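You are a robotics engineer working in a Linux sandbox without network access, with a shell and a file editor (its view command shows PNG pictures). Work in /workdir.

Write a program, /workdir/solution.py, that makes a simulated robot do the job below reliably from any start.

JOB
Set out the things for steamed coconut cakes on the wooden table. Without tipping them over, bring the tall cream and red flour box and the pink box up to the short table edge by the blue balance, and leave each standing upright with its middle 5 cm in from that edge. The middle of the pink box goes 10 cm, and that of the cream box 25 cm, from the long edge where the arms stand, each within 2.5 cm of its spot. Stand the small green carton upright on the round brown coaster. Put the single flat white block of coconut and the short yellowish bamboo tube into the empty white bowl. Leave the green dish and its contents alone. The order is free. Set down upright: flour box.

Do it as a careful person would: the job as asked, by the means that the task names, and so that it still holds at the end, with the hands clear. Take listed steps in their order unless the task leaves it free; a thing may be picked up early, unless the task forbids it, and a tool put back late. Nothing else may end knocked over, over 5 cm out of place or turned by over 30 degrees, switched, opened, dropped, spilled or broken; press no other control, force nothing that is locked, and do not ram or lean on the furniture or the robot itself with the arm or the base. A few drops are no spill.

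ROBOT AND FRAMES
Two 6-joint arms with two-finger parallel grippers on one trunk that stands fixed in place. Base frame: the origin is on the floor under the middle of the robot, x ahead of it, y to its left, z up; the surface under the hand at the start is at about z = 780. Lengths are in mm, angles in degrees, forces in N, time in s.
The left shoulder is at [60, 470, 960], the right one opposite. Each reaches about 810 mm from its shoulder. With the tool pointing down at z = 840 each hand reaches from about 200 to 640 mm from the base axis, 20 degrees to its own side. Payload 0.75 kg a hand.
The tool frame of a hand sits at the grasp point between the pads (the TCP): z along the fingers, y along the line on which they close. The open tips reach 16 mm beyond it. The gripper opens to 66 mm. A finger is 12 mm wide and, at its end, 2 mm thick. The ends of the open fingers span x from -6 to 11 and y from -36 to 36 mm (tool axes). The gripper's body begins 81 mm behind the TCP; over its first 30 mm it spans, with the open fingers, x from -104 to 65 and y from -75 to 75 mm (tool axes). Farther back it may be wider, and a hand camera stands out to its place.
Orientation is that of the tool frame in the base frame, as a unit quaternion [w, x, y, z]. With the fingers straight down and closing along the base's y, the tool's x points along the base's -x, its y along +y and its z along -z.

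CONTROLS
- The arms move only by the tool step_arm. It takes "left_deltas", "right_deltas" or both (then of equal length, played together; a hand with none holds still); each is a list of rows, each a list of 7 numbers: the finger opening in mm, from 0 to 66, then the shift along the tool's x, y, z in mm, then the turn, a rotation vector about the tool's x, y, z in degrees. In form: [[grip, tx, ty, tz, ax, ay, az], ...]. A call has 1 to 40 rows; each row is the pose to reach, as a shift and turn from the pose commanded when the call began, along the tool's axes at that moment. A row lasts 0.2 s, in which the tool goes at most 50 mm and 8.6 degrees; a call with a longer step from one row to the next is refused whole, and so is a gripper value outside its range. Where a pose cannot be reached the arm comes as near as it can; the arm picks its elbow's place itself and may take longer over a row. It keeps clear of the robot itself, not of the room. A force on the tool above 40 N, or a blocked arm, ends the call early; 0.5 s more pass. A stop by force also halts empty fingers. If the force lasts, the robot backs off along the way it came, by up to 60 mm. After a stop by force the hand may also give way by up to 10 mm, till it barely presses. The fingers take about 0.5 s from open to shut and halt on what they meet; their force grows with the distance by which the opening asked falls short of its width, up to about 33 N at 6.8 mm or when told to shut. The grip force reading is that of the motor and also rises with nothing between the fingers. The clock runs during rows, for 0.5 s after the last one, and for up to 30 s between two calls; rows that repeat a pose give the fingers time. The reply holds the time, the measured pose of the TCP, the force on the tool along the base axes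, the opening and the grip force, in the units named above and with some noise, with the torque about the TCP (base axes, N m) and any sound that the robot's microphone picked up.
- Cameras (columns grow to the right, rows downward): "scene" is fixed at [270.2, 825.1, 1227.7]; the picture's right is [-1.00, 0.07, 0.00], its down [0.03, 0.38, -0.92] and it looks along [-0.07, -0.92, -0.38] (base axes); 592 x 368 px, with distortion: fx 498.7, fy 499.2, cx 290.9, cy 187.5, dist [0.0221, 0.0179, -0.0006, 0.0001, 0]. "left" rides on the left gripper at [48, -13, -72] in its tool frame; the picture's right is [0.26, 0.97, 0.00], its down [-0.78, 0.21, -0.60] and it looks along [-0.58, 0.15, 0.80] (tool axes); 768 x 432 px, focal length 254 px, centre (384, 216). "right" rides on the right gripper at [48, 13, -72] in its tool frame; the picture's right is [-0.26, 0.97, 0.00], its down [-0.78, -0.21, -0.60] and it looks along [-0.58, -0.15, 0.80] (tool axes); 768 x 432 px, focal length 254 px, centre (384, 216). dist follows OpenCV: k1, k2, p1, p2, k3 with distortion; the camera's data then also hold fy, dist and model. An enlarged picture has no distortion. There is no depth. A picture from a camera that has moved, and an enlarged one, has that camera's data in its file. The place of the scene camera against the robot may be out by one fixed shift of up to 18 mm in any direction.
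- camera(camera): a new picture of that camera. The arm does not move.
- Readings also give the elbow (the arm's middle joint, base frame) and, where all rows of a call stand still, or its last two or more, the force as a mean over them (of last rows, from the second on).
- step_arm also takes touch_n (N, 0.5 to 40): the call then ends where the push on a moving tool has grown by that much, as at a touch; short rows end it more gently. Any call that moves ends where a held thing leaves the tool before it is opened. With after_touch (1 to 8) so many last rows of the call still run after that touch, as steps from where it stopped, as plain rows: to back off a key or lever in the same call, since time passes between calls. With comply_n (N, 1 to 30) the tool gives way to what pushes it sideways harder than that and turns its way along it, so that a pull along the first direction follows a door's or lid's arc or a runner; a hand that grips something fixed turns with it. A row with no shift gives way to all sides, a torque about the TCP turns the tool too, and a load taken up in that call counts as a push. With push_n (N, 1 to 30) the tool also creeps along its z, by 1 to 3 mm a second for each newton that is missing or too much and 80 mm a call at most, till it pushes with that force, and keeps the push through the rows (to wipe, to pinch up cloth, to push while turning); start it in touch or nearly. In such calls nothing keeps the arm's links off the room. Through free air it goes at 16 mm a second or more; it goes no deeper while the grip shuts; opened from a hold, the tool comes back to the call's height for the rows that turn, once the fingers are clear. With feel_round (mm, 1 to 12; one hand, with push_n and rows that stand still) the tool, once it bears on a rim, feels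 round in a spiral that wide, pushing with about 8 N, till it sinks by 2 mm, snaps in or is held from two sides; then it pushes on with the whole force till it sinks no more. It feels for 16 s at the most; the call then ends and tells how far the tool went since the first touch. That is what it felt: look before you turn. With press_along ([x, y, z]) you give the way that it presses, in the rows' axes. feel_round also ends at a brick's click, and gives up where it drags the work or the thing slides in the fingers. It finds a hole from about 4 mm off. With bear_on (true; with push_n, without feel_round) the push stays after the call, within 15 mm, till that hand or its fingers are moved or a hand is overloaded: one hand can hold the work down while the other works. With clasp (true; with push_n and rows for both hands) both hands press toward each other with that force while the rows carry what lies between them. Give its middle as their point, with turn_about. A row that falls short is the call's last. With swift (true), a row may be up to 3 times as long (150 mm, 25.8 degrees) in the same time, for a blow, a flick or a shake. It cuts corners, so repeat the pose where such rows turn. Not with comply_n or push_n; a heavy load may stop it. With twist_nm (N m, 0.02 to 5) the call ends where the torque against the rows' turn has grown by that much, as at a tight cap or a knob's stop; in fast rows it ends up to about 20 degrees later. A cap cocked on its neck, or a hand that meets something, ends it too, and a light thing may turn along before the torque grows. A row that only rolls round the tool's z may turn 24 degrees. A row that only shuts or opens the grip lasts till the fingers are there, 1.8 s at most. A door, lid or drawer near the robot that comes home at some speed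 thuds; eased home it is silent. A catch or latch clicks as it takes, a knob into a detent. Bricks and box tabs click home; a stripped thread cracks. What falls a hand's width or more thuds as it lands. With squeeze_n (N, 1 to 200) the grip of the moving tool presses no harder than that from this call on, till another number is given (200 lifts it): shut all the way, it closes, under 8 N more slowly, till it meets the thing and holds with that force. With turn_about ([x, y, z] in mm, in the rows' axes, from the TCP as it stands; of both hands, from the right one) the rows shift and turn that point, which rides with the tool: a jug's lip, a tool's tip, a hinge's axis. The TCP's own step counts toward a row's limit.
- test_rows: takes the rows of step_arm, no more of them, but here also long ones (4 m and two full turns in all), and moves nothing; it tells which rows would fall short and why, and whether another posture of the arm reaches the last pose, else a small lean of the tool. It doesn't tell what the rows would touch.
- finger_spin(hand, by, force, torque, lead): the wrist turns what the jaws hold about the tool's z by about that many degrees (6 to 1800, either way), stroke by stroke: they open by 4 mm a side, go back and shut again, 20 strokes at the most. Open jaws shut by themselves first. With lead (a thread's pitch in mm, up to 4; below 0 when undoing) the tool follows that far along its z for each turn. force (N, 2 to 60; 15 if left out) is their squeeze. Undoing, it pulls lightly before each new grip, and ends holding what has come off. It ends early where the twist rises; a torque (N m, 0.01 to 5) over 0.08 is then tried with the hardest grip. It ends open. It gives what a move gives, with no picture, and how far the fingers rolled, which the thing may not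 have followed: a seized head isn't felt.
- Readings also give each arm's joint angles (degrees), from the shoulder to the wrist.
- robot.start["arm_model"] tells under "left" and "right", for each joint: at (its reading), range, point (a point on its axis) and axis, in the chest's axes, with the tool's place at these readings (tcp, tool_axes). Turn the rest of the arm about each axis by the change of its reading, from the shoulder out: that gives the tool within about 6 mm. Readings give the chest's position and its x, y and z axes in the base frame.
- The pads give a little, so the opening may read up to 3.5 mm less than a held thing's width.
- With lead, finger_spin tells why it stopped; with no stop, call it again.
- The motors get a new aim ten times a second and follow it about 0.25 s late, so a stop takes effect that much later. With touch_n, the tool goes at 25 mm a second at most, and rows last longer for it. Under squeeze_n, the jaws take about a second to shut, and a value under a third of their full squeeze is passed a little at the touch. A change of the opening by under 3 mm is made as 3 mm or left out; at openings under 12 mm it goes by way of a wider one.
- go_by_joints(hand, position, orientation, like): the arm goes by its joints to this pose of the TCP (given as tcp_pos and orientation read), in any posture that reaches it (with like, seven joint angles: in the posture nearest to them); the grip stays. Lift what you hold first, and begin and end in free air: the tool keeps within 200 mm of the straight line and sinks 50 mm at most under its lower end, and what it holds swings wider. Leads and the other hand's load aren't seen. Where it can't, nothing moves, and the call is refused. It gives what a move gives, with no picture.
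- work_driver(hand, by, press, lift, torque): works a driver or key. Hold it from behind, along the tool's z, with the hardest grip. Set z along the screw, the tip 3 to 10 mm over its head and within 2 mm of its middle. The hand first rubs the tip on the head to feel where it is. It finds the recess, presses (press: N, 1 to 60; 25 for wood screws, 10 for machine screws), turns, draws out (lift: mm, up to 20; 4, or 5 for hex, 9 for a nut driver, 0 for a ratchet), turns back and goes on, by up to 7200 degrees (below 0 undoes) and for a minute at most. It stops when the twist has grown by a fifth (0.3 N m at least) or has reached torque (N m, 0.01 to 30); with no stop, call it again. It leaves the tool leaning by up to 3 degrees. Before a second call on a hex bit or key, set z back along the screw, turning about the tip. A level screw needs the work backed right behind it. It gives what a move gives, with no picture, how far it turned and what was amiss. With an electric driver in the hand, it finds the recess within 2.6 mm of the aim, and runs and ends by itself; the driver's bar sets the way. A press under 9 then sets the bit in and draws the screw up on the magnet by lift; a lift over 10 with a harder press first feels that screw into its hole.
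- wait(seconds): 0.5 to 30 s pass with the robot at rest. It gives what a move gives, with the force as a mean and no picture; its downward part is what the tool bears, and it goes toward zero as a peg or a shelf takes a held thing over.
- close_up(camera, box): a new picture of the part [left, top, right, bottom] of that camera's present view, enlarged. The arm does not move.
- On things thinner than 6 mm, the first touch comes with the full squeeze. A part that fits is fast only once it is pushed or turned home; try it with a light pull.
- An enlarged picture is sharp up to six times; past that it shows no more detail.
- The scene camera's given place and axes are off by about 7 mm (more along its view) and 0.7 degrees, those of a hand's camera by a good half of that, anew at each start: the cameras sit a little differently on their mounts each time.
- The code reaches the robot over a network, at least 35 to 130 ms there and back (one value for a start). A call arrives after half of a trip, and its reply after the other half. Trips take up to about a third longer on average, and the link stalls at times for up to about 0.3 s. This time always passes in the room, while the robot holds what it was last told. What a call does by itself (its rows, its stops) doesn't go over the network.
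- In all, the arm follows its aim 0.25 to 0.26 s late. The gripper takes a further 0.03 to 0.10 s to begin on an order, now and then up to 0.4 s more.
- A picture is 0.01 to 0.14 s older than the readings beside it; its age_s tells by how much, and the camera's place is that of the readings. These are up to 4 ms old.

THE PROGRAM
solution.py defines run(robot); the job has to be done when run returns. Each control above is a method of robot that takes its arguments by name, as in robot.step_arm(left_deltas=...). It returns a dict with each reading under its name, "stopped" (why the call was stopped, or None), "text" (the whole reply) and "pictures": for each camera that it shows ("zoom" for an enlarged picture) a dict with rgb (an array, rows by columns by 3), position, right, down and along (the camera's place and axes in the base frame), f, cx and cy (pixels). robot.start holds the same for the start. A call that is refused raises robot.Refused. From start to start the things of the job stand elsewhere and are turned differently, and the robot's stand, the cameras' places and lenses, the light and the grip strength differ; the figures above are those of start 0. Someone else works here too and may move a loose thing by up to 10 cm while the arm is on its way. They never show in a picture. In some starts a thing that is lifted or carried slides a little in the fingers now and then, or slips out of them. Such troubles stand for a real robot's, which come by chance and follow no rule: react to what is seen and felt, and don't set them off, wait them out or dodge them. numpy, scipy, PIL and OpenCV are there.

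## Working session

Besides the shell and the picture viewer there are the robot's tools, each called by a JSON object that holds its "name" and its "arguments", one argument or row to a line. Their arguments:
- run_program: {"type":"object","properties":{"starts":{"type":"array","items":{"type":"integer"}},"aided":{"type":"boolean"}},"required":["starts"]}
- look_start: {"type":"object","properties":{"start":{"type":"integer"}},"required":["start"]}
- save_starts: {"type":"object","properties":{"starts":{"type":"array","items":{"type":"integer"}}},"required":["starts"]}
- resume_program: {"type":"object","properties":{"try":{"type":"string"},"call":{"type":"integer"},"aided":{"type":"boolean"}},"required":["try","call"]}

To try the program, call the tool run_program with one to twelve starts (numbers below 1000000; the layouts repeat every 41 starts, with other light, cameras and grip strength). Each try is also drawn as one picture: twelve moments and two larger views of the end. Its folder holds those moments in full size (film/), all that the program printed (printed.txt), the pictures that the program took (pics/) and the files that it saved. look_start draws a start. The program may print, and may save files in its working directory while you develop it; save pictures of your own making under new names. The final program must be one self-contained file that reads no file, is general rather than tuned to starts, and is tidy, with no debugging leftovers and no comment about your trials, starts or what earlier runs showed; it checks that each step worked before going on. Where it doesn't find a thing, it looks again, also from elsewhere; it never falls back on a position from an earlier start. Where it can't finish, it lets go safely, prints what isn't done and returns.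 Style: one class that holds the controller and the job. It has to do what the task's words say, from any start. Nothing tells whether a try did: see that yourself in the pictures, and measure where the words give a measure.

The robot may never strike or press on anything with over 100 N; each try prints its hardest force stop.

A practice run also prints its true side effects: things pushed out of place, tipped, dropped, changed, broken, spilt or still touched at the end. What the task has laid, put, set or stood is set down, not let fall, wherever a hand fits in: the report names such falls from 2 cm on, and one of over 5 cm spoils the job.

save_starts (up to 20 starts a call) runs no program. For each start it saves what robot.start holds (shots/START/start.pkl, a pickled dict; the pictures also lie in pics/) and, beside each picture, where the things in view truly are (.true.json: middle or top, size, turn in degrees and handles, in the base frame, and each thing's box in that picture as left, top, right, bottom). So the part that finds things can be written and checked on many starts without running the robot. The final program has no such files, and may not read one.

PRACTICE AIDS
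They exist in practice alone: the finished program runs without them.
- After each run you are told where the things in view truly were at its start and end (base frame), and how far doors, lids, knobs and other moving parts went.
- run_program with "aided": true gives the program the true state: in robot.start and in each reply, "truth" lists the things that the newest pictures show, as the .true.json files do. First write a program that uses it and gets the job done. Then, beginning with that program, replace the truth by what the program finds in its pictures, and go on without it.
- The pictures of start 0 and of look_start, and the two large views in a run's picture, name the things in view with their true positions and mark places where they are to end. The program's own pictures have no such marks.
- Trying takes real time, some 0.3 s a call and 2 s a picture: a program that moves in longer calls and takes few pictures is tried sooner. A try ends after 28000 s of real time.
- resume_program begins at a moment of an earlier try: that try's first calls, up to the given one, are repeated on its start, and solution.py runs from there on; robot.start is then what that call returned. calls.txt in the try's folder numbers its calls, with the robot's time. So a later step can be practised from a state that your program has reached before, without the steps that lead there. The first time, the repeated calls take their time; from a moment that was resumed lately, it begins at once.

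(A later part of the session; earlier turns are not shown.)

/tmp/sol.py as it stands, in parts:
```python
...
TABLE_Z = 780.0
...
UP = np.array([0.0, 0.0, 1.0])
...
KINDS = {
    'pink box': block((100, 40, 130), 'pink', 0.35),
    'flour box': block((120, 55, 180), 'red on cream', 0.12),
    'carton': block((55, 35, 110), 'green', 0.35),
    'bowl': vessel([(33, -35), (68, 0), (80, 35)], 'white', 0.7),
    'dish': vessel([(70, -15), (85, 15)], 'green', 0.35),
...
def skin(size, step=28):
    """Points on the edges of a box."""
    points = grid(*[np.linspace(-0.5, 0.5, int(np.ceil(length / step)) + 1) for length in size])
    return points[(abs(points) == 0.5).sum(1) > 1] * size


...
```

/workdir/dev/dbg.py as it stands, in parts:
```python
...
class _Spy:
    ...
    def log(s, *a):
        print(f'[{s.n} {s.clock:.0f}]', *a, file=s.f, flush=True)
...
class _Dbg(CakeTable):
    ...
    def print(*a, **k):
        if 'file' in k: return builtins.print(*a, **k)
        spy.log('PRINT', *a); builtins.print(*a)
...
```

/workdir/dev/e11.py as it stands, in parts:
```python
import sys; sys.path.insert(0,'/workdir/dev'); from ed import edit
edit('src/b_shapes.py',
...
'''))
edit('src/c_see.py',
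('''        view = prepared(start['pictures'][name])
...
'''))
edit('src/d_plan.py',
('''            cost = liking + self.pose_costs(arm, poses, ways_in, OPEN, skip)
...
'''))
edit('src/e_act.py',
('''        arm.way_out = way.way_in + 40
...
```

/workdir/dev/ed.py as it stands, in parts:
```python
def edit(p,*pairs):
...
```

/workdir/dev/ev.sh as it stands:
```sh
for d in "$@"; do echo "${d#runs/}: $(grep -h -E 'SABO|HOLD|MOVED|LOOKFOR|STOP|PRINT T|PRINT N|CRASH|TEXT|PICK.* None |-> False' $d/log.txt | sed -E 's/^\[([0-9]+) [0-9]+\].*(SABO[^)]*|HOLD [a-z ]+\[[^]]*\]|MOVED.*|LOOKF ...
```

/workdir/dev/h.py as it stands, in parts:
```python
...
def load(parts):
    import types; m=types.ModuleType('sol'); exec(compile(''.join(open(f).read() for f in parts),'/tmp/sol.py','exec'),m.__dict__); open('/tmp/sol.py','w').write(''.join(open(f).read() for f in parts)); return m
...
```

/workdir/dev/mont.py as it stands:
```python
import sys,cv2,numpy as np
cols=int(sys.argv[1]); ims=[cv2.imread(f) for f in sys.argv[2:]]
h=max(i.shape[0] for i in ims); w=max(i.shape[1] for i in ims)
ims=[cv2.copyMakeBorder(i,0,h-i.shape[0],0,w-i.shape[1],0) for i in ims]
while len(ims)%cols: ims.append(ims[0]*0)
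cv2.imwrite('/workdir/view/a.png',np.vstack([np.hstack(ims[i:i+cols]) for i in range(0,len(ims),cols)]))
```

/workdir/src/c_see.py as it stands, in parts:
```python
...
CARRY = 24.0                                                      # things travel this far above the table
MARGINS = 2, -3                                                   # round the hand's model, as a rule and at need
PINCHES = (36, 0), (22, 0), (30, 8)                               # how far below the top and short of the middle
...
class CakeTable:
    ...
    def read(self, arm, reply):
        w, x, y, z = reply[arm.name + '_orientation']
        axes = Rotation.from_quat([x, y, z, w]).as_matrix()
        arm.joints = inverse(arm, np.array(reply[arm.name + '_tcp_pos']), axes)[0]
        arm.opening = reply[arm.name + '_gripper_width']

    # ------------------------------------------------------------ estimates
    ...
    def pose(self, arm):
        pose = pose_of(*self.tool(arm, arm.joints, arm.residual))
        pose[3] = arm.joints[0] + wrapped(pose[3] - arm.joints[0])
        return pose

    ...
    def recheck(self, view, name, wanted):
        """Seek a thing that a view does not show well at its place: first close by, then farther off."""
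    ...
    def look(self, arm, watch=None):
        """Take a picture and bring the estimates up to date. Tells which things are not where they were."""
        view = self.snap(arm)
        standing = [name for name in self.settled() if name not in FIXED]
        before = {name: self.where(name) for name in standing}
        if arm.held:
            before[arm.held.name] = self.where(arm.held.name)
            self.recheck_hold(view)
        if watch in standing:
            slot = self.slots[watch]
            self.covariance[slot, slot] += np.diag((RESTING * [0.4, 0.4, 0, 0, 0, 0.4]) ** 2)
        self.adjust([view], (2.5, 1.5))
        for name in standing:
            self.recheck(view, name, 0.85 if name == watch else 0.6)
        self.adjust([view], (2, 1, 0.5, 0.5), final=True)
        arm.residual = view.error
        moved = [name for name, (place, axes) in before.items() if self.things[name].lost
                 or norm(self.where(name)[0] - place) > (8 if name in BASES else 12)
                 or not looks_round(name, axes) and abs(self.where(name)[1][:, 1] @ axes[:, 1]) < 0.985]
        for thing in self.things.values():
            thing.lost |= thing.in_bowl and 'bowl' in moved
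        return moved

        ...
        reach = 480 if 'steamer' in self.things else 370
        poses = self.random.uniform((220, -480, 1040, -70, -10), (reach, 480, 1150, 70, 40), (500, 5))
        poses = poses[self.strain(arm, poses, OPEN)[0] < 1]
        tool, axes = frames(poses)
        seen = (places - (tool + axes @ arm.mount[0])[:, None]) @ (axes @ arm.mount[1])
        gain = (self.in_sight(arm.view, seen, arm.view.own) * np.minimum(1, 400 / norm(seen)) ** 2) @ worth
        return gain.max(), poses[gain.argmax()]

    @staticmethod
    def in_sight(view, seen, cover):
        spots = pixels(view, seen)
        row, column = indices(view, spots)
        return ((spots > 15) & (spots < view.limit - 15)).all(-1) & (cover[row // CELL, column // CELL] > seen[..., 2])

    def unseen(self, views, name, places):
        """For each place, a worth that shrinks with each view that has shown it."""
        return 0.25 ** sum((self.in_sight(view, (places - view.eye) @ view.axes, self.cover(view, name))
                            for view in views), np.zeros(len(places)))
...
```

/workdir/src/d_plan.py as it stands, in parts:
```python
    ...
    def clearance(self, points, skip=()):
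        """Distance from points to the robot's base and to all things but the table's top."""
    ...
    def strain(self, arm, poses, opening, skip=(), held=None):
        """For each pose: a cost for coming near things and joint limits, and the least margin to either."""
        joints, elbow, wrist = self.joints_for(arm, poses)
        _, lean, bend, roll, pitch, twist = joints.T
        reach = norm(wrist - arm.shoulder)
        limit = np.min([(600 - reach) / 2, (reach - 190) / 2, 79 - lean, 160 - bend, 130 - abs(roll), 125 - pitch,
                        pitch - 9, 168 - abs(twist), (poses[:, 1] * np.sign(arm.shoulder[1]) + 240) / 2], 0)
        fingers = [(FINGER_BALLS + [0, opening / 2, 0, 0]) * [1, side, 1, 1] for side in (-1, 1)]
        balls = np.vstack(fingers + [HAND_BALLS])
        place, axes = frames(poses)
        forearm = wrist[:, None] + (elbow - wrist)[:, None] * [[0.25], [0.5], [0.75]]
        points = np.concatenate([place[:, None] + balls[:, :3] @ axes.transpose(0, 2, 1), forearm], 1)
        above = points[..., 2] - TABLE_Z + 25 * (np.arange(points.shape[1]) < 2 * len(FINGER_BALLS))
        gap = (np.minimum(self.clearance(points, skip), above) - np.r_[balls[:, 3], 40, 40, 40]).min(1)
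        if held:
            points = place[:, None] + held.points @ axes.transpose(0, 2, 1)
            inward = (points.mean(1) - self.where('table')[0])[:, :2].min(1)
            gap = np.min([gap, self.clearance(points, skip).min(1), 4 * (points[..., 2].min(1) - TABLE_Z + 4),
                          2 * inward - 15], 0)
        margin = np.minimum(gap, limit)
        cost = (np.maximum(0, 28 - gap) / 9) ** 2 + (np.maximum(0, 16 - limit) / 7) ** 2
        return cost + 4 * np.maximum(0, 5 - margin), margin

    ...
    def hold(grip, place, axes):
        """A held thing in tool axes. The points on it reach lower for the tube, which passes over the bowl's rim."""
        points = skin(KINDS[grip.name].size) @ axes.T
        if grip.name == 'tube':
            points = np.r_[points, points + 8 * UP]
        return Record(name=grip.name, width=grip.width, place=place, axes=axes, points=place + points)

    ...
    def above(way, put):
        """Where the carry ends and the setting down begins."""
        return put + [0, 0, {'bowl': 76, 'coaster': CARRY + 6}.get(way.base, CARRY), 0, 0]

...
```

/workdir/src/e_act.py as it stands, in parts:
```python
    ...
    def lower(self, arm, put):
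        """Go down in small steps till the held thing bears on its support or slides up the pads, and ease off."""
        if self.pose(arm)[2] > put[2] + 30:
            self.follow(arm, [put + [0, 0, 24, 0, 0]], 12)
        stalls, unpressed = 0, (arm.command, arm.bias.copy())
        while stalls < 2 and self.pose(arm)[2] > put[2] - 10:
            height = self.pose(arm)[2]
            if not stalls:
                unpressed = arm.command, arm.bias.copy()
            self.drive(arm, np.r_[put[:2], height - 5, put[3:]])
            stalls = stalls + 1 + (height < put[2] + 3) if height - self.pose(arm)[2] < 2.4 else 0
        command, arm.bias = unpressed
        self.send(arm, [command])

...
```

```bash
cd /workdir; sh dev/ev.sh runs/021_* | cut -c1-330; n=$(grep -n -m1 "PICK coconut" runs/021_start234/log.txt | cut -d: -f1); sed -n "$((n-2)),$((n+62))p" runs/021_start234/log.txt | cut -c1-190
```

```text
021_start228: 142 MOVED ['coconut'];142 PRINT Trouble: something has been moved.; 0.87 0.98 
021_start229: 113 HOLD carton [ 4.3 -0. 6.1];154 STOP stopped in row 4 (left hand): the held ;154 PRINT Trouble: the coconut has slipped out.;158 LOOKFOR coconut;215 HOLD tube [ 6.4 -1.5 27.1];215 MOVED ['tube']; 0.9 0.94 
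021_start230:  0.9 0.97 
021_start231:  0.85 0.97 
021_start232: 121 HOLD carton [-0.9 -0. -1.8]; 0.87 0.96 
021_start233: 114 HOLD carton [ 0.2 0. -2.9];167 MOVED ['carton'];186 LOOKFOR carton; 0.89 0.94 
021_start234: 44 HOLD pink box [-1.3 0. 6.5];81 HOLD flour box [-2. -0. 3.5];145 MOVED ['bowl'];145 PRINT Trouble: something has been moved.;170 HOLD coconut [3.2 1.5 7.6];173 MOVED ['bowl'];175 PRINT Trouble: the bowl is no longer at its place.;180 MOVED ['coaster'];185 MOVED ['coaster'];190 MOVED ['carton'];205 STOP stopped in
021_start235:  0.89 0.97 
021_start236: 196 HOLD tube [11.1 0.2 39.7];196 MOVED ['tube'];197 STOP stopped in row 1 (left hand): the held ;197 PRINT Trouble: the tube has slipped out.;201 LOOKFOR tube; 0.9 0.94 
021_start237: 75 HOLD flour box [-1. -0. -1.];107 HOLD carton [ 0. -0. -2.8]; 0.9 0.98 
021_start238:  0.86 0.96 
021_start239: 158 PICK flour;274 HOLD flour box [-1.2 -0. 4. ]; 0.89 0.93 
[137 162]   grip 66.0 -> 65.8 0.1 [359.4 -51.8 951.5 -32.1  46. ]
[139 163]   look l [359.  -52.2 950.7 -32.2  46. ] res [-0.5  0.  -0.9  0.2 -0.2 -0.1] | carton   | cart0.8:0.99 
[139 163] PICK coconut left [315.  333.1 800.4 -20.9   0. ] -> [398.7 141.5 815.5 -20.9   0. ] bowl w40.0 c10
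[142 170]   look l [342.9  87.9 918.  -27.9  29.4] res [ 0.2  0.5 -1.   0.2 -0.1 -0.1] | coconut   |  
[145 173]   look l [326.5 224.3 886.  -24.   12.8] res [-0.1  0.5 -0.4 -0.  -0.1 -0. ] | coconut   | coco0.5:0.94 MOVED ['bowl']
[145 173] PRINT Trouble: something has been moved.
[145 173] PICK coconut left [ 317.4  341.8  799.9 -111.4   20. ] -> [351.5 234.5 815.  -81.4  20. ] bowl w60.0 c39
[148 180]   look l [328.1 275.2 896.6 -52.5  10.3] res [ 0.2  0.2 -0.2 -0.1  0.   0.2] | coconut   | coco0.6:0.93 
[151 183]   look l [324.9 323.9 884.2 -82.5  13.8] res [-0.3  1.2  0.5  0.1  0.1  0.2] | coconut   | coco0.9:0.93 
[154 186]   look l [ 324.9  359.1  857.  -111.6   20.6] res [-0.1 -0.  -0.1 -0.   0.1  0.1] | coconut   | coco1.0:0.88 
[157 189]   look l [ 321.6  353.4  822.5 -111.6   19.8] res [ 0.2 -0.3 -0.7 -0.   0.   0.1] | coconut   | coco1.0:0.83 
[161 193]   grip 0 -> 59.6 9.6 [ 320.2  343.9  799.  -111.6   20.2]
[164 196]   look l [ 319.   343.8  822.5 -111.9   20.5] res [-0.2 -0.1 -0.4 -0.   0.1  0.1] | None  | held  w59.6 | coco1.0:0.58 
[167 200]   look l [315.5 363.7 831.8 -96.3  20.5] res [ 0.1  0.1 -0.1 -0.   0.1  0. ] | bowl  | held  w59.4 | bowl0.6:0.92 coco1.0:0.46 
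[170 203]   HOLD coconut [3.2 1.5 7.6] [0. 1. 0.]
[170 203]   look l [319.  353.2 877.2 -82.   20.1] res [ 0.4 -0.4  0.8  0.1  0.2  0. ] | bowl  | held  w59.4 | bowl0.5:0.72 
[173 206]   look l [336.7 292.6 897.  -76.9  20.3] res [0.3 0.7 0.7 0.1 0.1 0. ] | bowl  | held  w59.4 | bowl0.8:0.01 tube0.2:0.60 coco1.0:0.31 coas0.7:0.55 MOVED ['bowl']
[175 207]   look l [337.  292.5 897.  -76.9  20.3] res [0.3 0.7 0.6 0.1 0.1 0. ] | None  | held  w59.4 | bowl0.8:0.01 coco1.0:0.30 coas0.6:0.65 
[175 207] PRINT Trouble: the bowl is no longer at its place.
[177 209]   look l [337.2 292.4 897.1 -76.9  20.3] res [ 0.3  0.6  0.6  0.1  0.1 -0. ] | None  | held  w59.4 | bowl0.8:0.01 coco1.0:0.31 coas0.6:0.59 
[180 213]   look l [326.3 348.5 878.1 -77.6  21.2] res [ 0.5 -0.5  0.6  0.   0.1  0. ] | None  | held  w59.4 | cart1.0:0.67 bowl0.4:0.01 coco1.0:0.56 coas1.0:0.66 MOVED ['coaster']
[182 214]   look l [326.  348.7 877.7 -77.6  21.2] res [ 0.4 -0.5  0.5  0.   0.1  0.1] | None  | held  w59.4 | cart1.0:0.66 bowl0.4:0.01 coco1.0:0.54 coas0.9:0.57 
[185 218]   look l [316.6 361.2 837.5 -78.1  21.6] res [ 0.3 -0.1 -0.1 -0.2  0.1  0.1] | None  | held  w59.4 | pink0.5:0.60 cart1.0:0.55 bowl0.7:0.24 coco1.0:0.48 coas0.9:0.00 MOVED ['coaste
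[187 220]   look l [316.3 361.3 837.3 -78.1  21.6] res [ 0.1 -0.1 -0.1 -0.1  0.1  0.1] | None  | held  w59.4 | pink0.5:0.61 cart1.0:0.53 bowl0.8:0.26 coco1.0:0.47 coas0.9:0.00 
[190 222]   look l [306.2 375.6 832.4 -76.9  21.2] res [ 0.2 -0.1  0.1 -0.   0.1  0. ] | None  | held  w59.4 | pink0.6:0.62 flou1.0:0.63 cart1.0:0.53 bowl0.9:0.28 coco1.0:0.42 coas0.9:0.01 M
[192 224]   look l [306.1 375.7 832.4 -76.8  21.2] res [ 0.2 -0.1  0.2 -0.   0.1  0. ] | None  | held  w59.4 | pink0.6:0.62 flou1.0:0.64 cart1.0:0.53 bowl0.9:0.27 coco1.0:0.41 coas0.9:0.01 
[195 226]   look l [305.4 376.4 832.1 -76.9  21.3] res [-0.3  0.  -0.1 -0.1 -0.1  0.1] | None  | held  w59.4 | pink0.6:0.60 flou1.0:0.65 cart1.0:0.52 bowl0.9:0.32 coco1.0:0.41 coas0.9:0.02 
[205 234] STOP stopped in row 1 (left hand): the force on the tool passed its limit at 40 N (the readings are from after the stop); the commanded pose is now the measured one
[205 234]   lowered [ 0.5  0.4 -9.7 -0.3  0.3] [-3.6, 1.0, -0.9]
[205 234] PRINT Trouble: the left arm has stopped: stopped in row 1 (left hand): the force on the tool passed its limit at 40 N (the readings are from after the stop); the commanded pose is 
[206 235] STOP stopped in row 1 (left hand): the force on the tool passed its limit at 47 N (the readings are from after the stop); the commanded pose is now the measured one
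[206 235]   lowered [ 0.1  0.2 -9.3 -0.2  0.2] [-4.2, 0.7, 0.2]
[206 235] PRINT Trouble: the left arm has stopped: stopped in row 1 (left hand): the force on the tool passed its limit at 47 N (the readings are from after the stop); the commanded pose is 
[207 237]   grip 66.0 -> 65.0 0.1 [306.1 377.1 798.3 -77.2  21.7]
[209 240]   grip 66.0 -> 65.5 0.2 [296.9 405.3 849.4 -77.   20.3]
[211 241]   look l [297.6 405.4 850.1 -77.1  20.3] res [ 0.3 -0.1  0.3 -0.2  0.2  0. ] | coconut   | flou1.0:0.62 cart1.0:0.52 bowl1.0:0.32 dish0.3:0.67 coco1.0:0.89 coas0.9:0.09 
[211 241] LOOKFOR carton
[215 248]   look r [ 327.4  -58.5 1041.5    3.8    4.9] res [ 0.3  0.2 -0.1 -0.  -0.1 -0.1] | None   | bowl0.5:0.10 coas0.6:0.17 
[215 248]   -> True [430.5 -99.  835. ] 
[215 248] LOOKFOR bowl
[219 254]   look l [ 274.5  211.9 1082.8  -18.7    0.5] res [-0.2  0.1 -0.2 -0.  -0.1 -0.1] | None   | bowl1.0:0.19 
[219 254]   -> True [362.7 193.9 815. ] 
[219 254] LOOKFOR coaster
[223 259]   look r [ 387.9 -212.1 1044.    13.3   17.9] res [ 0.1  0.1 -0.4 -0.2 -0.   0.1] | None   | coas0.3:0.06 
[226 262]   look r [ 391.7 -266.8 1044.8    6.1   18.4] res [-0.3 -0.  -0.6 -0.1 -0.2 -0. ] | None   |  
[229 265]   look r [ 442.3 -312.5 1047.2   36.5   -5. ] res [ 0.7 -0.4  0.2 -0.   0.1 -0. ] | None   | coas0.3:0.00 
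[232 269]   look r [ 405.7 -218.1 1050.1    0.2   18.4] res [ 0.  -0.2  0.1  0.   0.  -0.1] | None   | coas0.4:0.00 
[232 269]   -> False False False
[232 269] LOOKFOR coaster
[236 275]   look l [ 242.4   14.5 1070.2  -20.     7.7] res [-1.   0.2 -0.  -0.  -0.1 -0.2] | None   |  
[236 275]   -> True [420.  -89.2 783. ] 
[236 275] PICK carton right [428.3 -95.5 865.2 -31.5   0. ] -> [420.  -89.2 871.   13.5   0. ] coaster w35.0 c3
[240 282]   look r [ 307.3 -256.6 1060.6   -9.1   -3.6] res [-0.1 -0.3  0.   0.1 -0.  -0.2] | carton   | cart0.3:0.91 
[243 285]   look r [ 367.6 -175.1 1007.5  -20.2   -1.4] res [ 0.3 -0.1  0.3 -0.1 -0.  -0. ] | carton   | cart0.4:0.89 
[246 288]   look r [430.7 -92.6 956.3 -31.8   0.1] res [ 1.2  1.  -0.5 -0.2  0.  -0.1] | carton   | cart0.7:0.88 
[249 290]   look r [427.5 -98.2 922.6 -31.4   0. ] res [ 1.4  0.5  0.   0.  -0.  -0.1] | carton   | cart0.9:0.70 
[252 296]   grip 0 -> 34.7 12.6 [ 426.4 -100.5  862.8  -31.     0. ]
[255 298]   look r [ 425.1 -100.7  884.7  -31.1   -0.2] res [ 1.1  0.7 -0.2  0.1  0.  -0.1] | None  | held  w34.7 | flou0.2:0.66 cart1.0:0.58 
[258 302]   look r [425.2 -97.  893.6 -15.1   0.2] res [ 0.4  1.1 -0.   0.1  0.   0.1] | coaster  | held  w34.7 | cart1.0:0.58 coas0.5:0.95 
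[261 305]   look r [425.1 -97.1 890.7   1.1  -0.3] res [ 0.1  0.9 -0.1  0.1 -0.   0.1] | coaster  | held  w34.7 | cart1.0:0.57 coas0.5:0.99 
[264 308]   look r [428.5 -96.8 899.   13.3   0. ] res [ 0.1  0.7 -0.1  0.1  0.   0. ] | coaster  | held  w34.7 | cart1.0:0.57 coas0.5:0.99 
[274 316]   lowered [-0.3  1.1 -6.5 -0.1  0.3] [-7.0, -5.6, 0.4]
[275 318]   grip 51.0 -> 50.7 0.1 [426.  -95.2 862.   13.4   0.4]
[277 321]   grip 66.0 -> 65.8 0.1 [424.7 -96.  956.6  13.1   0.7]
[279 322]   look r [425.3 -96.  957.1  13.1   0.7] res [ 0.6  0.3 -0.2  0.  -0.   0. ] | carton   | cart1.0:0.92 
```

```bash
cd /workdir && d=runs/021_start234; python3 dev/mont.py 3 $d/o142.jpg $d/o145.jpg $d/o148.jpg $d/o157.jpg $d/o164.jpg $d/o167.jpg $d/o170.jpg $d/o173.jpg $d/o185.jpg; python3 -c "
import cv2; im=cv2.imread('view/a.png'); cv2.imwrite('view/a.png',cv2.resize(im,None,fx=.75,fy=.75,interpolation=cv2.INTER_AREA))"; python3 dev/tape.py $d left 140 175 | grep step | cut -c1-200
```

```text
140 step 5 p [344.7  88.9 918.3] cmd-p [0.1 1.8 8.6] dcmd [  8.86 -15.24  24.67 -18.59  -0.04  15.1 ] lag [ 0.25 -1.28  0.18 -0.66  0.27  0.76] [  7. -13.  -4.]
143 step 5 p [325.7 224.8 886.1] cmd-p [-0.2  0.6  4.8] dcmd [ 14.46  -9.42  16.46 -17.88   4.99  22.54] lag [ 0.03 -0.85  0.05 -0.    0.38 -0.04] [  8. -10.  -4.]
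146 step 5 p [325.5 275.2 896.5] cmd-p [1.  1.2 5.1] dcmd [ 11.1   -5.01   3.45 -10.49   4.45  46.59] lag [ 0.07 -0.96  0.07  0.44  0.1  -0.07] [11. -8. -2.]
149 step 5 p [322.4 320.  884.9] cmd-p [-1.2  2.5 -6.3] dcmd [ 12.24   0.38   5.54 -11.08  -0.33  49.43] lag [ 0.14  0.96  0.27  0.38 -0.33 -0.02] [ 1. -2.  6.]
152 step 5 p [321.6 356.  859. ] cmd-p [ 2.5  2.2 -2.7] dcmd [11.9   7.03 -1.47 -7.76  6.38 46.31] lag [ 0.06  0.85 -0.65  0.88  0.07 -0.46] [-11.  -0.   0.]
155 step 3 p [318.8 350.  826. ] cmd-p [-1.5  1.6 -5.4] dcmd [-1.76  4.95  2.7  -2.43 -7.4   2.1 ] lag [ 0.01  0.98  0.06  0.38 -0.39 -0.23] [2. 1. 7.]
158 step 1 p [319.9 349.7 825.8] cmd-p [ 4.   2.2 -0.9] dcmd [ 0.55 -0.15 -1.03 -0.16  0.69  0.24] lag [ 0.31  0.54 -0.73  0.67  0.09 -0.39] [-9.  0.  0.]
159 step 3 p [319.7 342.7 807. ] cmd-p [-3.5  2.5 -5.9] dcmd [-1.68  3.6   1.6  -2.32 -4.6   1.78] lag [ 0.01  1.01  0.14  0.66 -0.18 -0.34] [2. 1. 6.]
160 step 1 p [317.7 341.2 802. ] cmd-p [-3.5  3.  -5.3] dcmd [-0.25  0.77  0.22 -0.46 -0.59  0.4 ] lag [ 0.12  0.83  0.26  0.6  -0.24 -0.27] [4. 2. 6.]
161 step 2 p [317.2 340.3 801.6] cmd-p [-3.   3.9 -4.9] dcmd [0. 0. 0. 0. 0. 0.] lag [ 0.17  0.78  0.14  1.05 -0.1  -0.79] [0. 0. 7.]
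162 step 4 p [315.9 340.4 824.5] cmd-p [5.8 1.5 6.1] dcmd [-0.08 -5.76 -1.43  2.39  4.76 -3.32] lag [ 0.1  -1.23 -0.31  0.83 -0.27 -0.67] [ -2.  -2. -11.]
165 step 5 p [312.3 359.2 833.3] cmd-p [1.8 3.6 3.1] dcmd [ 4.38 -5.33  6.16 -3.08 -4.27 -8.25] lag [ 0.43 -0.93  0.15  0.77 -0.17 -0.69] [12. -3. -7.]
168 step 5 p [315.2 350.2 876.6] cmd-p [4.6 0.2 5.4] dcmd [ -3.18  -9.    -1.21   3.41   3.06 -21.82] lag [-0.18 -0.71 -0.63  0.83 -0.02 -0.65] [  0.   1. -10.]
171 step 5 p [332.2 290.1 896.2] cmd-p [ 2.  -1.4 -3.2] dcmd [-12.26   3.48  -7.     3.5   -1.91 -20.15] lag [-0.38  0.77 -0.26  0.42 -0.67 -0.4 ] [-10.   7.   2.]
```

View /workdir/view/a.png

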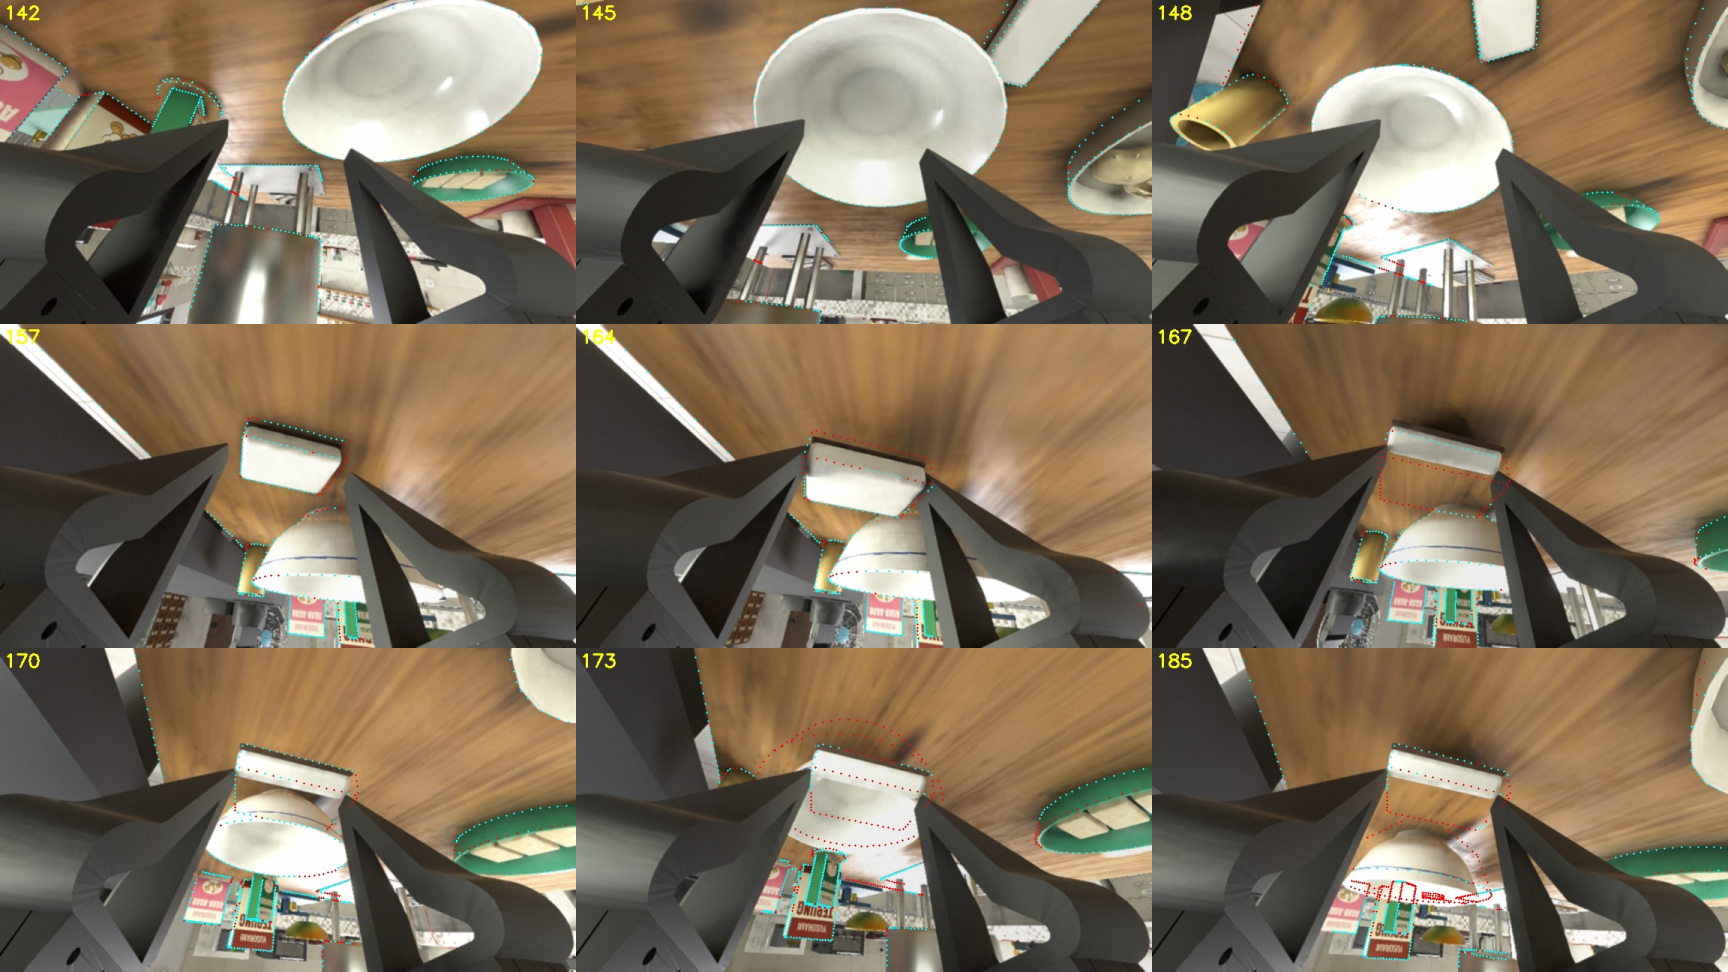

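```bash
cd /workdir && grep -E "PICK|PRINT" runs/021_start239/log.txt | cut -c1-150; python3 dev/tape.py runs/021_start234 left 196 207 | cut -c1-60,150-220; python3 - <<'E'
import pickle,glob,re,numpy as np
free=[];last=[]
for d in glob.glob('runs/0(19|2[01])_*')+glob.glob('runs/019_*')+glob.glob('runs/02[01]_*'):
    if '019_start212' in d: continue
    T=pickle.load(open(d+'/tape.pkl','rb'))
    for l in open(d+'/log.txt'):
        m=re.match(r'\[(\d+) \d+\]\s+lowered',l)
        if m:
            n=int(m[1]); side=[k for k in T[n-1][1] if k.endswith('deltas')][0][:-7]; i=n-2; seq=[]
            while T[i][0]=='step_arm' and len(T[i][1][side+'_deltas'])==1 and T[i-1][0]=='step_arm':
                seq.append((T[i-1][2][side+'_tcp_pos'][2]-T[i][2][side+'_tcp_pos'][2],T[i][2][side+'_force'][2])); i-=1
            if seq: last.append(seq[0][1]); free+=[f for dz,f in seq[2:] if dz>3.5]
print('free',np.percentile(free,[0,5,50,95,99,100]),len(free)); print('last',np.percentile(last,[0,5,50,95,99,100]))
E
```

```text
[26 29] PICK pink box right [ 273.6 -367.9  882.    -0.1   10. ] -> [ 298.6 -350.7  882.    -0.    10. ] table w40.0 c1
[54 73] PICK flour box right [ 462.7 -288.4  932.2   -0.     0. ] -> [ 450.  -350.9  932.    -0.     0. ] table w55.0 c4
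[85 104] PICK coconut left [341.8 131.8 800.2  -9.9  15. ] -> [365.2  -7.  815.2 -24.9  15. ] bowl w40.0 c17
[124 152] PICK tube left [239.6  20.6 837.  -30.    5. ] -> [366.5  -7.4 868.  -30.    5. ] bowl w40.0 c5
[158 200] PICK flour box right [ 449.8 -351.5  932.1    0.4    0. ] -> [ 271.3 -237.8  932.1    0.4    0. ] None w55.0 c6
[199 248] PICK carton right [ 573.2 -219.5  866.1   25.5   40. ] -> [ 401.2 -188.8  872.3  130.5   40. ] coaster w55.0 c24
[250 302] PICK flour box right [ 271.6 -237.5  932.1   -0.1    0. ] -> [ 450.2 -350.9  932.3    0.     0. ] table w55.0 c6
[297 356] PRINT All is set out.
196 step 1 p [303.  371.4 833.3] cmd-p [ 1.4  3.2 -4.1] dcmd1.   4.]
197 step 1 p [305.2 371.7 829.1] cmd-p [-3.5  2.3 -6.7] dcmd.]
198 step 1 p [303.  370.1 823.4] cmd-p [-4.1  3.2 -6.3] dcmd.]
199 step 1 p [302.6 371.2 818.3] cmd-p [-2.8  3.5 -6.3] dcmd  8.]
200 step 1 p [304.1 370.3 813.1] cmd-p [-3.7  2.9 -6.1] dcmd.]
201 step 1 p [305.2 369.3 810.1] cmd-p [-4.8  4.4 -8. ] dcmd 17.]
202 step 1 p [305.6 368.8 807.4] cmd-p [-6.1  5.9 -9.8] dcmd 18.]
203 step 1 p [305.3 369.4 803.7] cmd-p [ -6.9   6.9 -10.5] d-2. 18.]
204 step 1 p [304.8 370.4 799.4] cmd-p [ -7.4   6.4 -10.8] d 0. 23.]
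205 step 1 p [304.8 370.4 799.4] cmd-p [0. 0. 0.] dcmd [-0.2
206 step 1 p [304.9 370.6 799.4] cmd-p [0. 0. 0.] dcmd [ 0.2
207 step 2 p [304.3 370.5 799.5] cmd-p [ 0.6  0.1 -0.1] dcmd
free [-4.6    1.1    4.8    6.5    7.512 17.8  ] 698
last [-0.9   5.82 11.9  20.07 21.49 22.7 ]
```

```bash
cd /workdir && cat > dev/e12.py <<'E'
import sys; sys.path.insert(0,'/workdir/dev'); from ed import edit
edit('src/c_see.py',
('''MARGINS = 2, -3 ''','''RISE = {'carton': CARRY + 6, 'coconut': 95, 'tube': 80}           # and end their way this far above their goal
SKIRTS = {'coconut': 18, 'tube': 8}                               # room below them, should they swing or slide
MARGINS = 2, -3 '''),
('''        arm.opening = reply[arm.name + '_gripper_width']
''','''        arm.opening, arm.push = reply[arm.name + '_gripper_width'], reply[arm.name + '_force'][2]
'''),
('''        for name in standing:
            self.recheck(view, name, 0.85 if name == watch else 0.6)
''','''        complete = all(map(self.known, self.things))    # a lost thing may be hiding others
        for name in standing:
            if complete or name == watch:
                self.recheck(view, name, 0.85 if name == watch else 0.6)
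'''))
edit('src/d_plan.py',
('''            gap = np.min([gap, self.clearance(points, skip).min(1), 4 * (points[..., 2].min(1) - TABLE_Z + 4),
                          2 * inward - 15], 0)
''','''            reaching = np.concatenate([points, points - UP * SKIRTS[held.name]], 1) if held.name in SKIRTS else points
            gap = np.min([gap, self.clearance(reaching, skip).min(1), 4 * (points[..., 2].min(1) - TABLE_Z + 4),
                          2 * inward - 15], 0)
'''),
(('''        """A held thing in tool axes. The points''','''    @staticmethod
    def in_hand'''),'''        """A held thing in tool axes."""
        points = place + skin(KINDS[grip.name].size) @ axes.T
        return Record(name=grip.name, width=grip.width, place=place, axes=axes, points=points)

'''),
('''put + [0, 0, {'bowl': 76, 'coaster': CARRY + 6}.get(way.base, CARRY), 0, 0]''','''put + [0, 0, RISE.get(way.name, CARRY) if way.base else CARRY, 0, 0]'''))
edit('src/e_act.py',
('''        while stalls < 2 and self.pose(arm)[2] > put[2] - 10:
''','''        while stalls < 2 and arm.push < 20 and self.pose(arm)[2] > max(put[2] - 10, TABLE_Z + 19):
'''))
E
python3 dev/e12.py && sh mk.sh && awk 'length>120' src/*.py; sed -n 1,60p dev/t_plan.py
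```

```text
import sys; sys.path.insert(0,'dev')
from h import *
import builtins
S=load(sorted(glob.glob('src/*.py'))); S.camera_mount=lambda v,o:(v.eye,v.axes)
S.print=lambda *a:'All is' in a[0] or builtins.print('   ',*a)
class Fake(S.CakeTable):
    def survey(self):
        T=truth(self.st); x0,y0=T['table'][0][:2]; b=T['bowl'][0]
        for n,(p,y) in T.items(): self.enter(n,p,S.turned(S.UP*y*(not S.KINDS[n].round)))
        for a in self.arms: self.follow(a,[a.home])
    def look(self,arm,watch=None): self.looks+=1; arm.view=None; return []
    def send(self,arm,cmds,**k):
        P,R=S.forward(arm,np.r_[[arm.command],cmds]); assert len(cmds)<=34
        arm.command=cmds[-1]; arm.joints=cmds[-1]-self.lag(arm,cmds[-1])-arm.bias; self.t+=len(cmds)*.2+.5
        arm.opening=arm.grip or self.w
        if arm.held and arm.held.name in('pink box','flour box','carton'): self.top=max(self.top,P[:,2].max()-self.z0)
    def search(self,v,n,*a,**k): return 0,*self.where(n)
    def agreement(self,*a,**k): return 1,1
    def inspect(self): pass
    def trace(self,n): pass
    def look_for(self,*a): return False
    def lower(self,arm,put): self.drive(arm,self.spaced([self.pose(arm),put],10))
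    def pick(self,way):
        self.w=way.width; self.top=0; self.z0=way.grasp[2]; super().pick(way)
    def place(self,way):
        super().place(way); m=min(self.strain(way.arm,np.array([way.put]),way.width+14,(way.name,))[1])
        self.log+=f' | {way.name[:4]}{"" if way.base else "*"} {way.arm.name[0]} t{way.grasp[4]:.0f} c{way.cost:.0f}'+(' wide' if way.width>50 and way.name=='carton' else '')+(f' h{self.top:.0f}' if self.top>35 else '')+(f' m{m:.0f}' if m<8 else '')
def one(st):
    t0=time.time(); c=Fake(S.Record(start=pickle.load(open(f'shots/{st}/start.pkl','rb')))); c.st=st; c.log=''; c.t=c.looks=0
    c.work(); print(st,f'{time.time()-t0:.0f}s sim{c.t:.0f} L{c.looks}',c.log,[n for n in S.BASES if not c.is_done(n)] or '',flush=True)
if __name__=='__main__':
    from multiprocessing import Pool
    Pool(2).map(one,[int(a) for a in sys.argv[1:]] or range(41),1)
```

```bash
cd /workdir && ls && wc -l src/*.py && cat mk.sh && cat src/a_base.py
```

```text
dev
mk.sh
pics
runs
shots
solution.py
src
src_old
start0
view
   87 src/a_base.py
  323 src/b_shapes.py
  398 src/c_see.py
  254 src/d_plan.py
  355 src/e_act.py
 1417 total
cd /workdir; cat src/*.py > solution.py; [ "$1" = clean ] || cat dev/dbg.py >> solution.py; python3 -c "import ast;ast.parse(open('/workdir/solution.py').read())"
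"""Sets out the things for steamed coconut cakes.

The hand cameras fit the outlines of known shapes to picture edges. One filter holds the places
of the things together with the errors of the arms. Lengths are in mm and angles in degrees.
A hand pose is (x, y, z, heading, tilt): the fingers always close along a level line.
"""
import itertools
from types import SimpleNamespace as Record

import cv2
import numpy as np
from scipy.spatial import ConvexHull
from scipy.spatial.transform import Rotation

TABLE_Z = 780.0
OPEN = 66.0
UP = np.array([0.0, 0.0, 1.0])
DOWNWARD = np.diag([-1.0, 1.0, -1.0])


# ---------------------------------------------------------------- geometry

def turned(vector):
    return Rotation.from_rotvec(vector, degrees=True).as_matrix()


def turn_of(axes):
    return Rotation.from_matrix(axes).as_rotvec(degrees=True)


def levelling(axes):
    """The small turn that brings the steepest of these axes upright."""
    k = abs(axes[2]).argmax()
    return np.degrees(np.cross(axes[:, k] * np.sign(axes[2, k]), UP))


def wrapped(angle, period=360):
    return (angle + period / 2) % period - period / 2


def norm(vectors):
    return np.sqrt(np.einsum('...i,...i', vectors, vectors))


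def grid(*ranges):
    return np.stack(np.meshgrid(*ranges, indexing='ij'), -1).reshape(-1, len(ranges))


def frames(poses):
    """Tool places and axes of hand poses."""
    axes = Rotation.from_euler('ZY', poses[..., 3:] * [1, -1], degrees=True).as_matrix()
    return poses[..., :3], axes @ DOWNWARD


def pose_of(place, axes):
    heading = np.arctan2(-axes[0, 1], axes[1, 1])
    ahead = axes[0, 2] * np.cos(heading) + axes[1, 2] * np.sin(heading)
    return np.r_[place, np.degrees([heading, np.arctan2(ahead, -axes[2, 2])])]


def forward(arm, joints):
    """Tool place and axes for the angles of waist, shoulder, elbow, forearm, wrist and tool."""
    upper = Rotation.from_euler('ZY', joints[..., :2], degrees=True).as_matrix()
    fore = upper @ turned(joints[..., 2:3] * [0, 1, 0])
    tool = fore @ Rotation.from_euler('ZYZ', joints[..., 3:], degrees=True).as_matrix()
    return arm.shoulder + sum(l * a[..., 2] for l, a in zip(arm.links, (upper, fore, tool))), tool


def inverse(arm, place, axes):
    """Elbow-up joint angles for tool frames, with the places of elbow and wrist."""
    first, second, third = arm.links
    along, across = axes[..., 2], axes[..., 1]
    wrist = place - third * along
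    x, y, z = np.moveaxis(wrist - arm.shoulder, -1, 0)
    waist = np.arctan2(y, x)
    cosine = (x * x + y * y + z * z - first ** 2 - second ** 2) / (2 * first * second)
    bend = np.arccos(np.clip(cosine, -1, 1))
    lean = np.arctan2(np.hypot(x, y), z) - np.arctan2(second * np.sin(bend), first + second * np.cos(bend))
    upper, fore = (np.stack([np.sin(a) * np.cos(waist), np.sin(a) * np.sin(waist), np.cos(a)], -1)
                   for a in (lean, lean + bend))
    side = np.stack([-np.sin(waist), np.cos(waist), 0 * waist], -1)
    hinge = np.cross(fore, along)
    roll = np.arctan2((side * along).sum(-1), (np.cross(side, fore) * along).sum(-1))
    pitch = np.arctan2(norm(hinge), (fore * along).sum(-1))
    twist = np.arctan2((np.cross(hinge, across) * along).sum(-1), (hinge * across).sum(-1))
    joints = np.degrees(np.stack([waist, lean, bend, roll, pitch, twist], -1))
    return joints, arm.shoulder + first * upper, wrist
```

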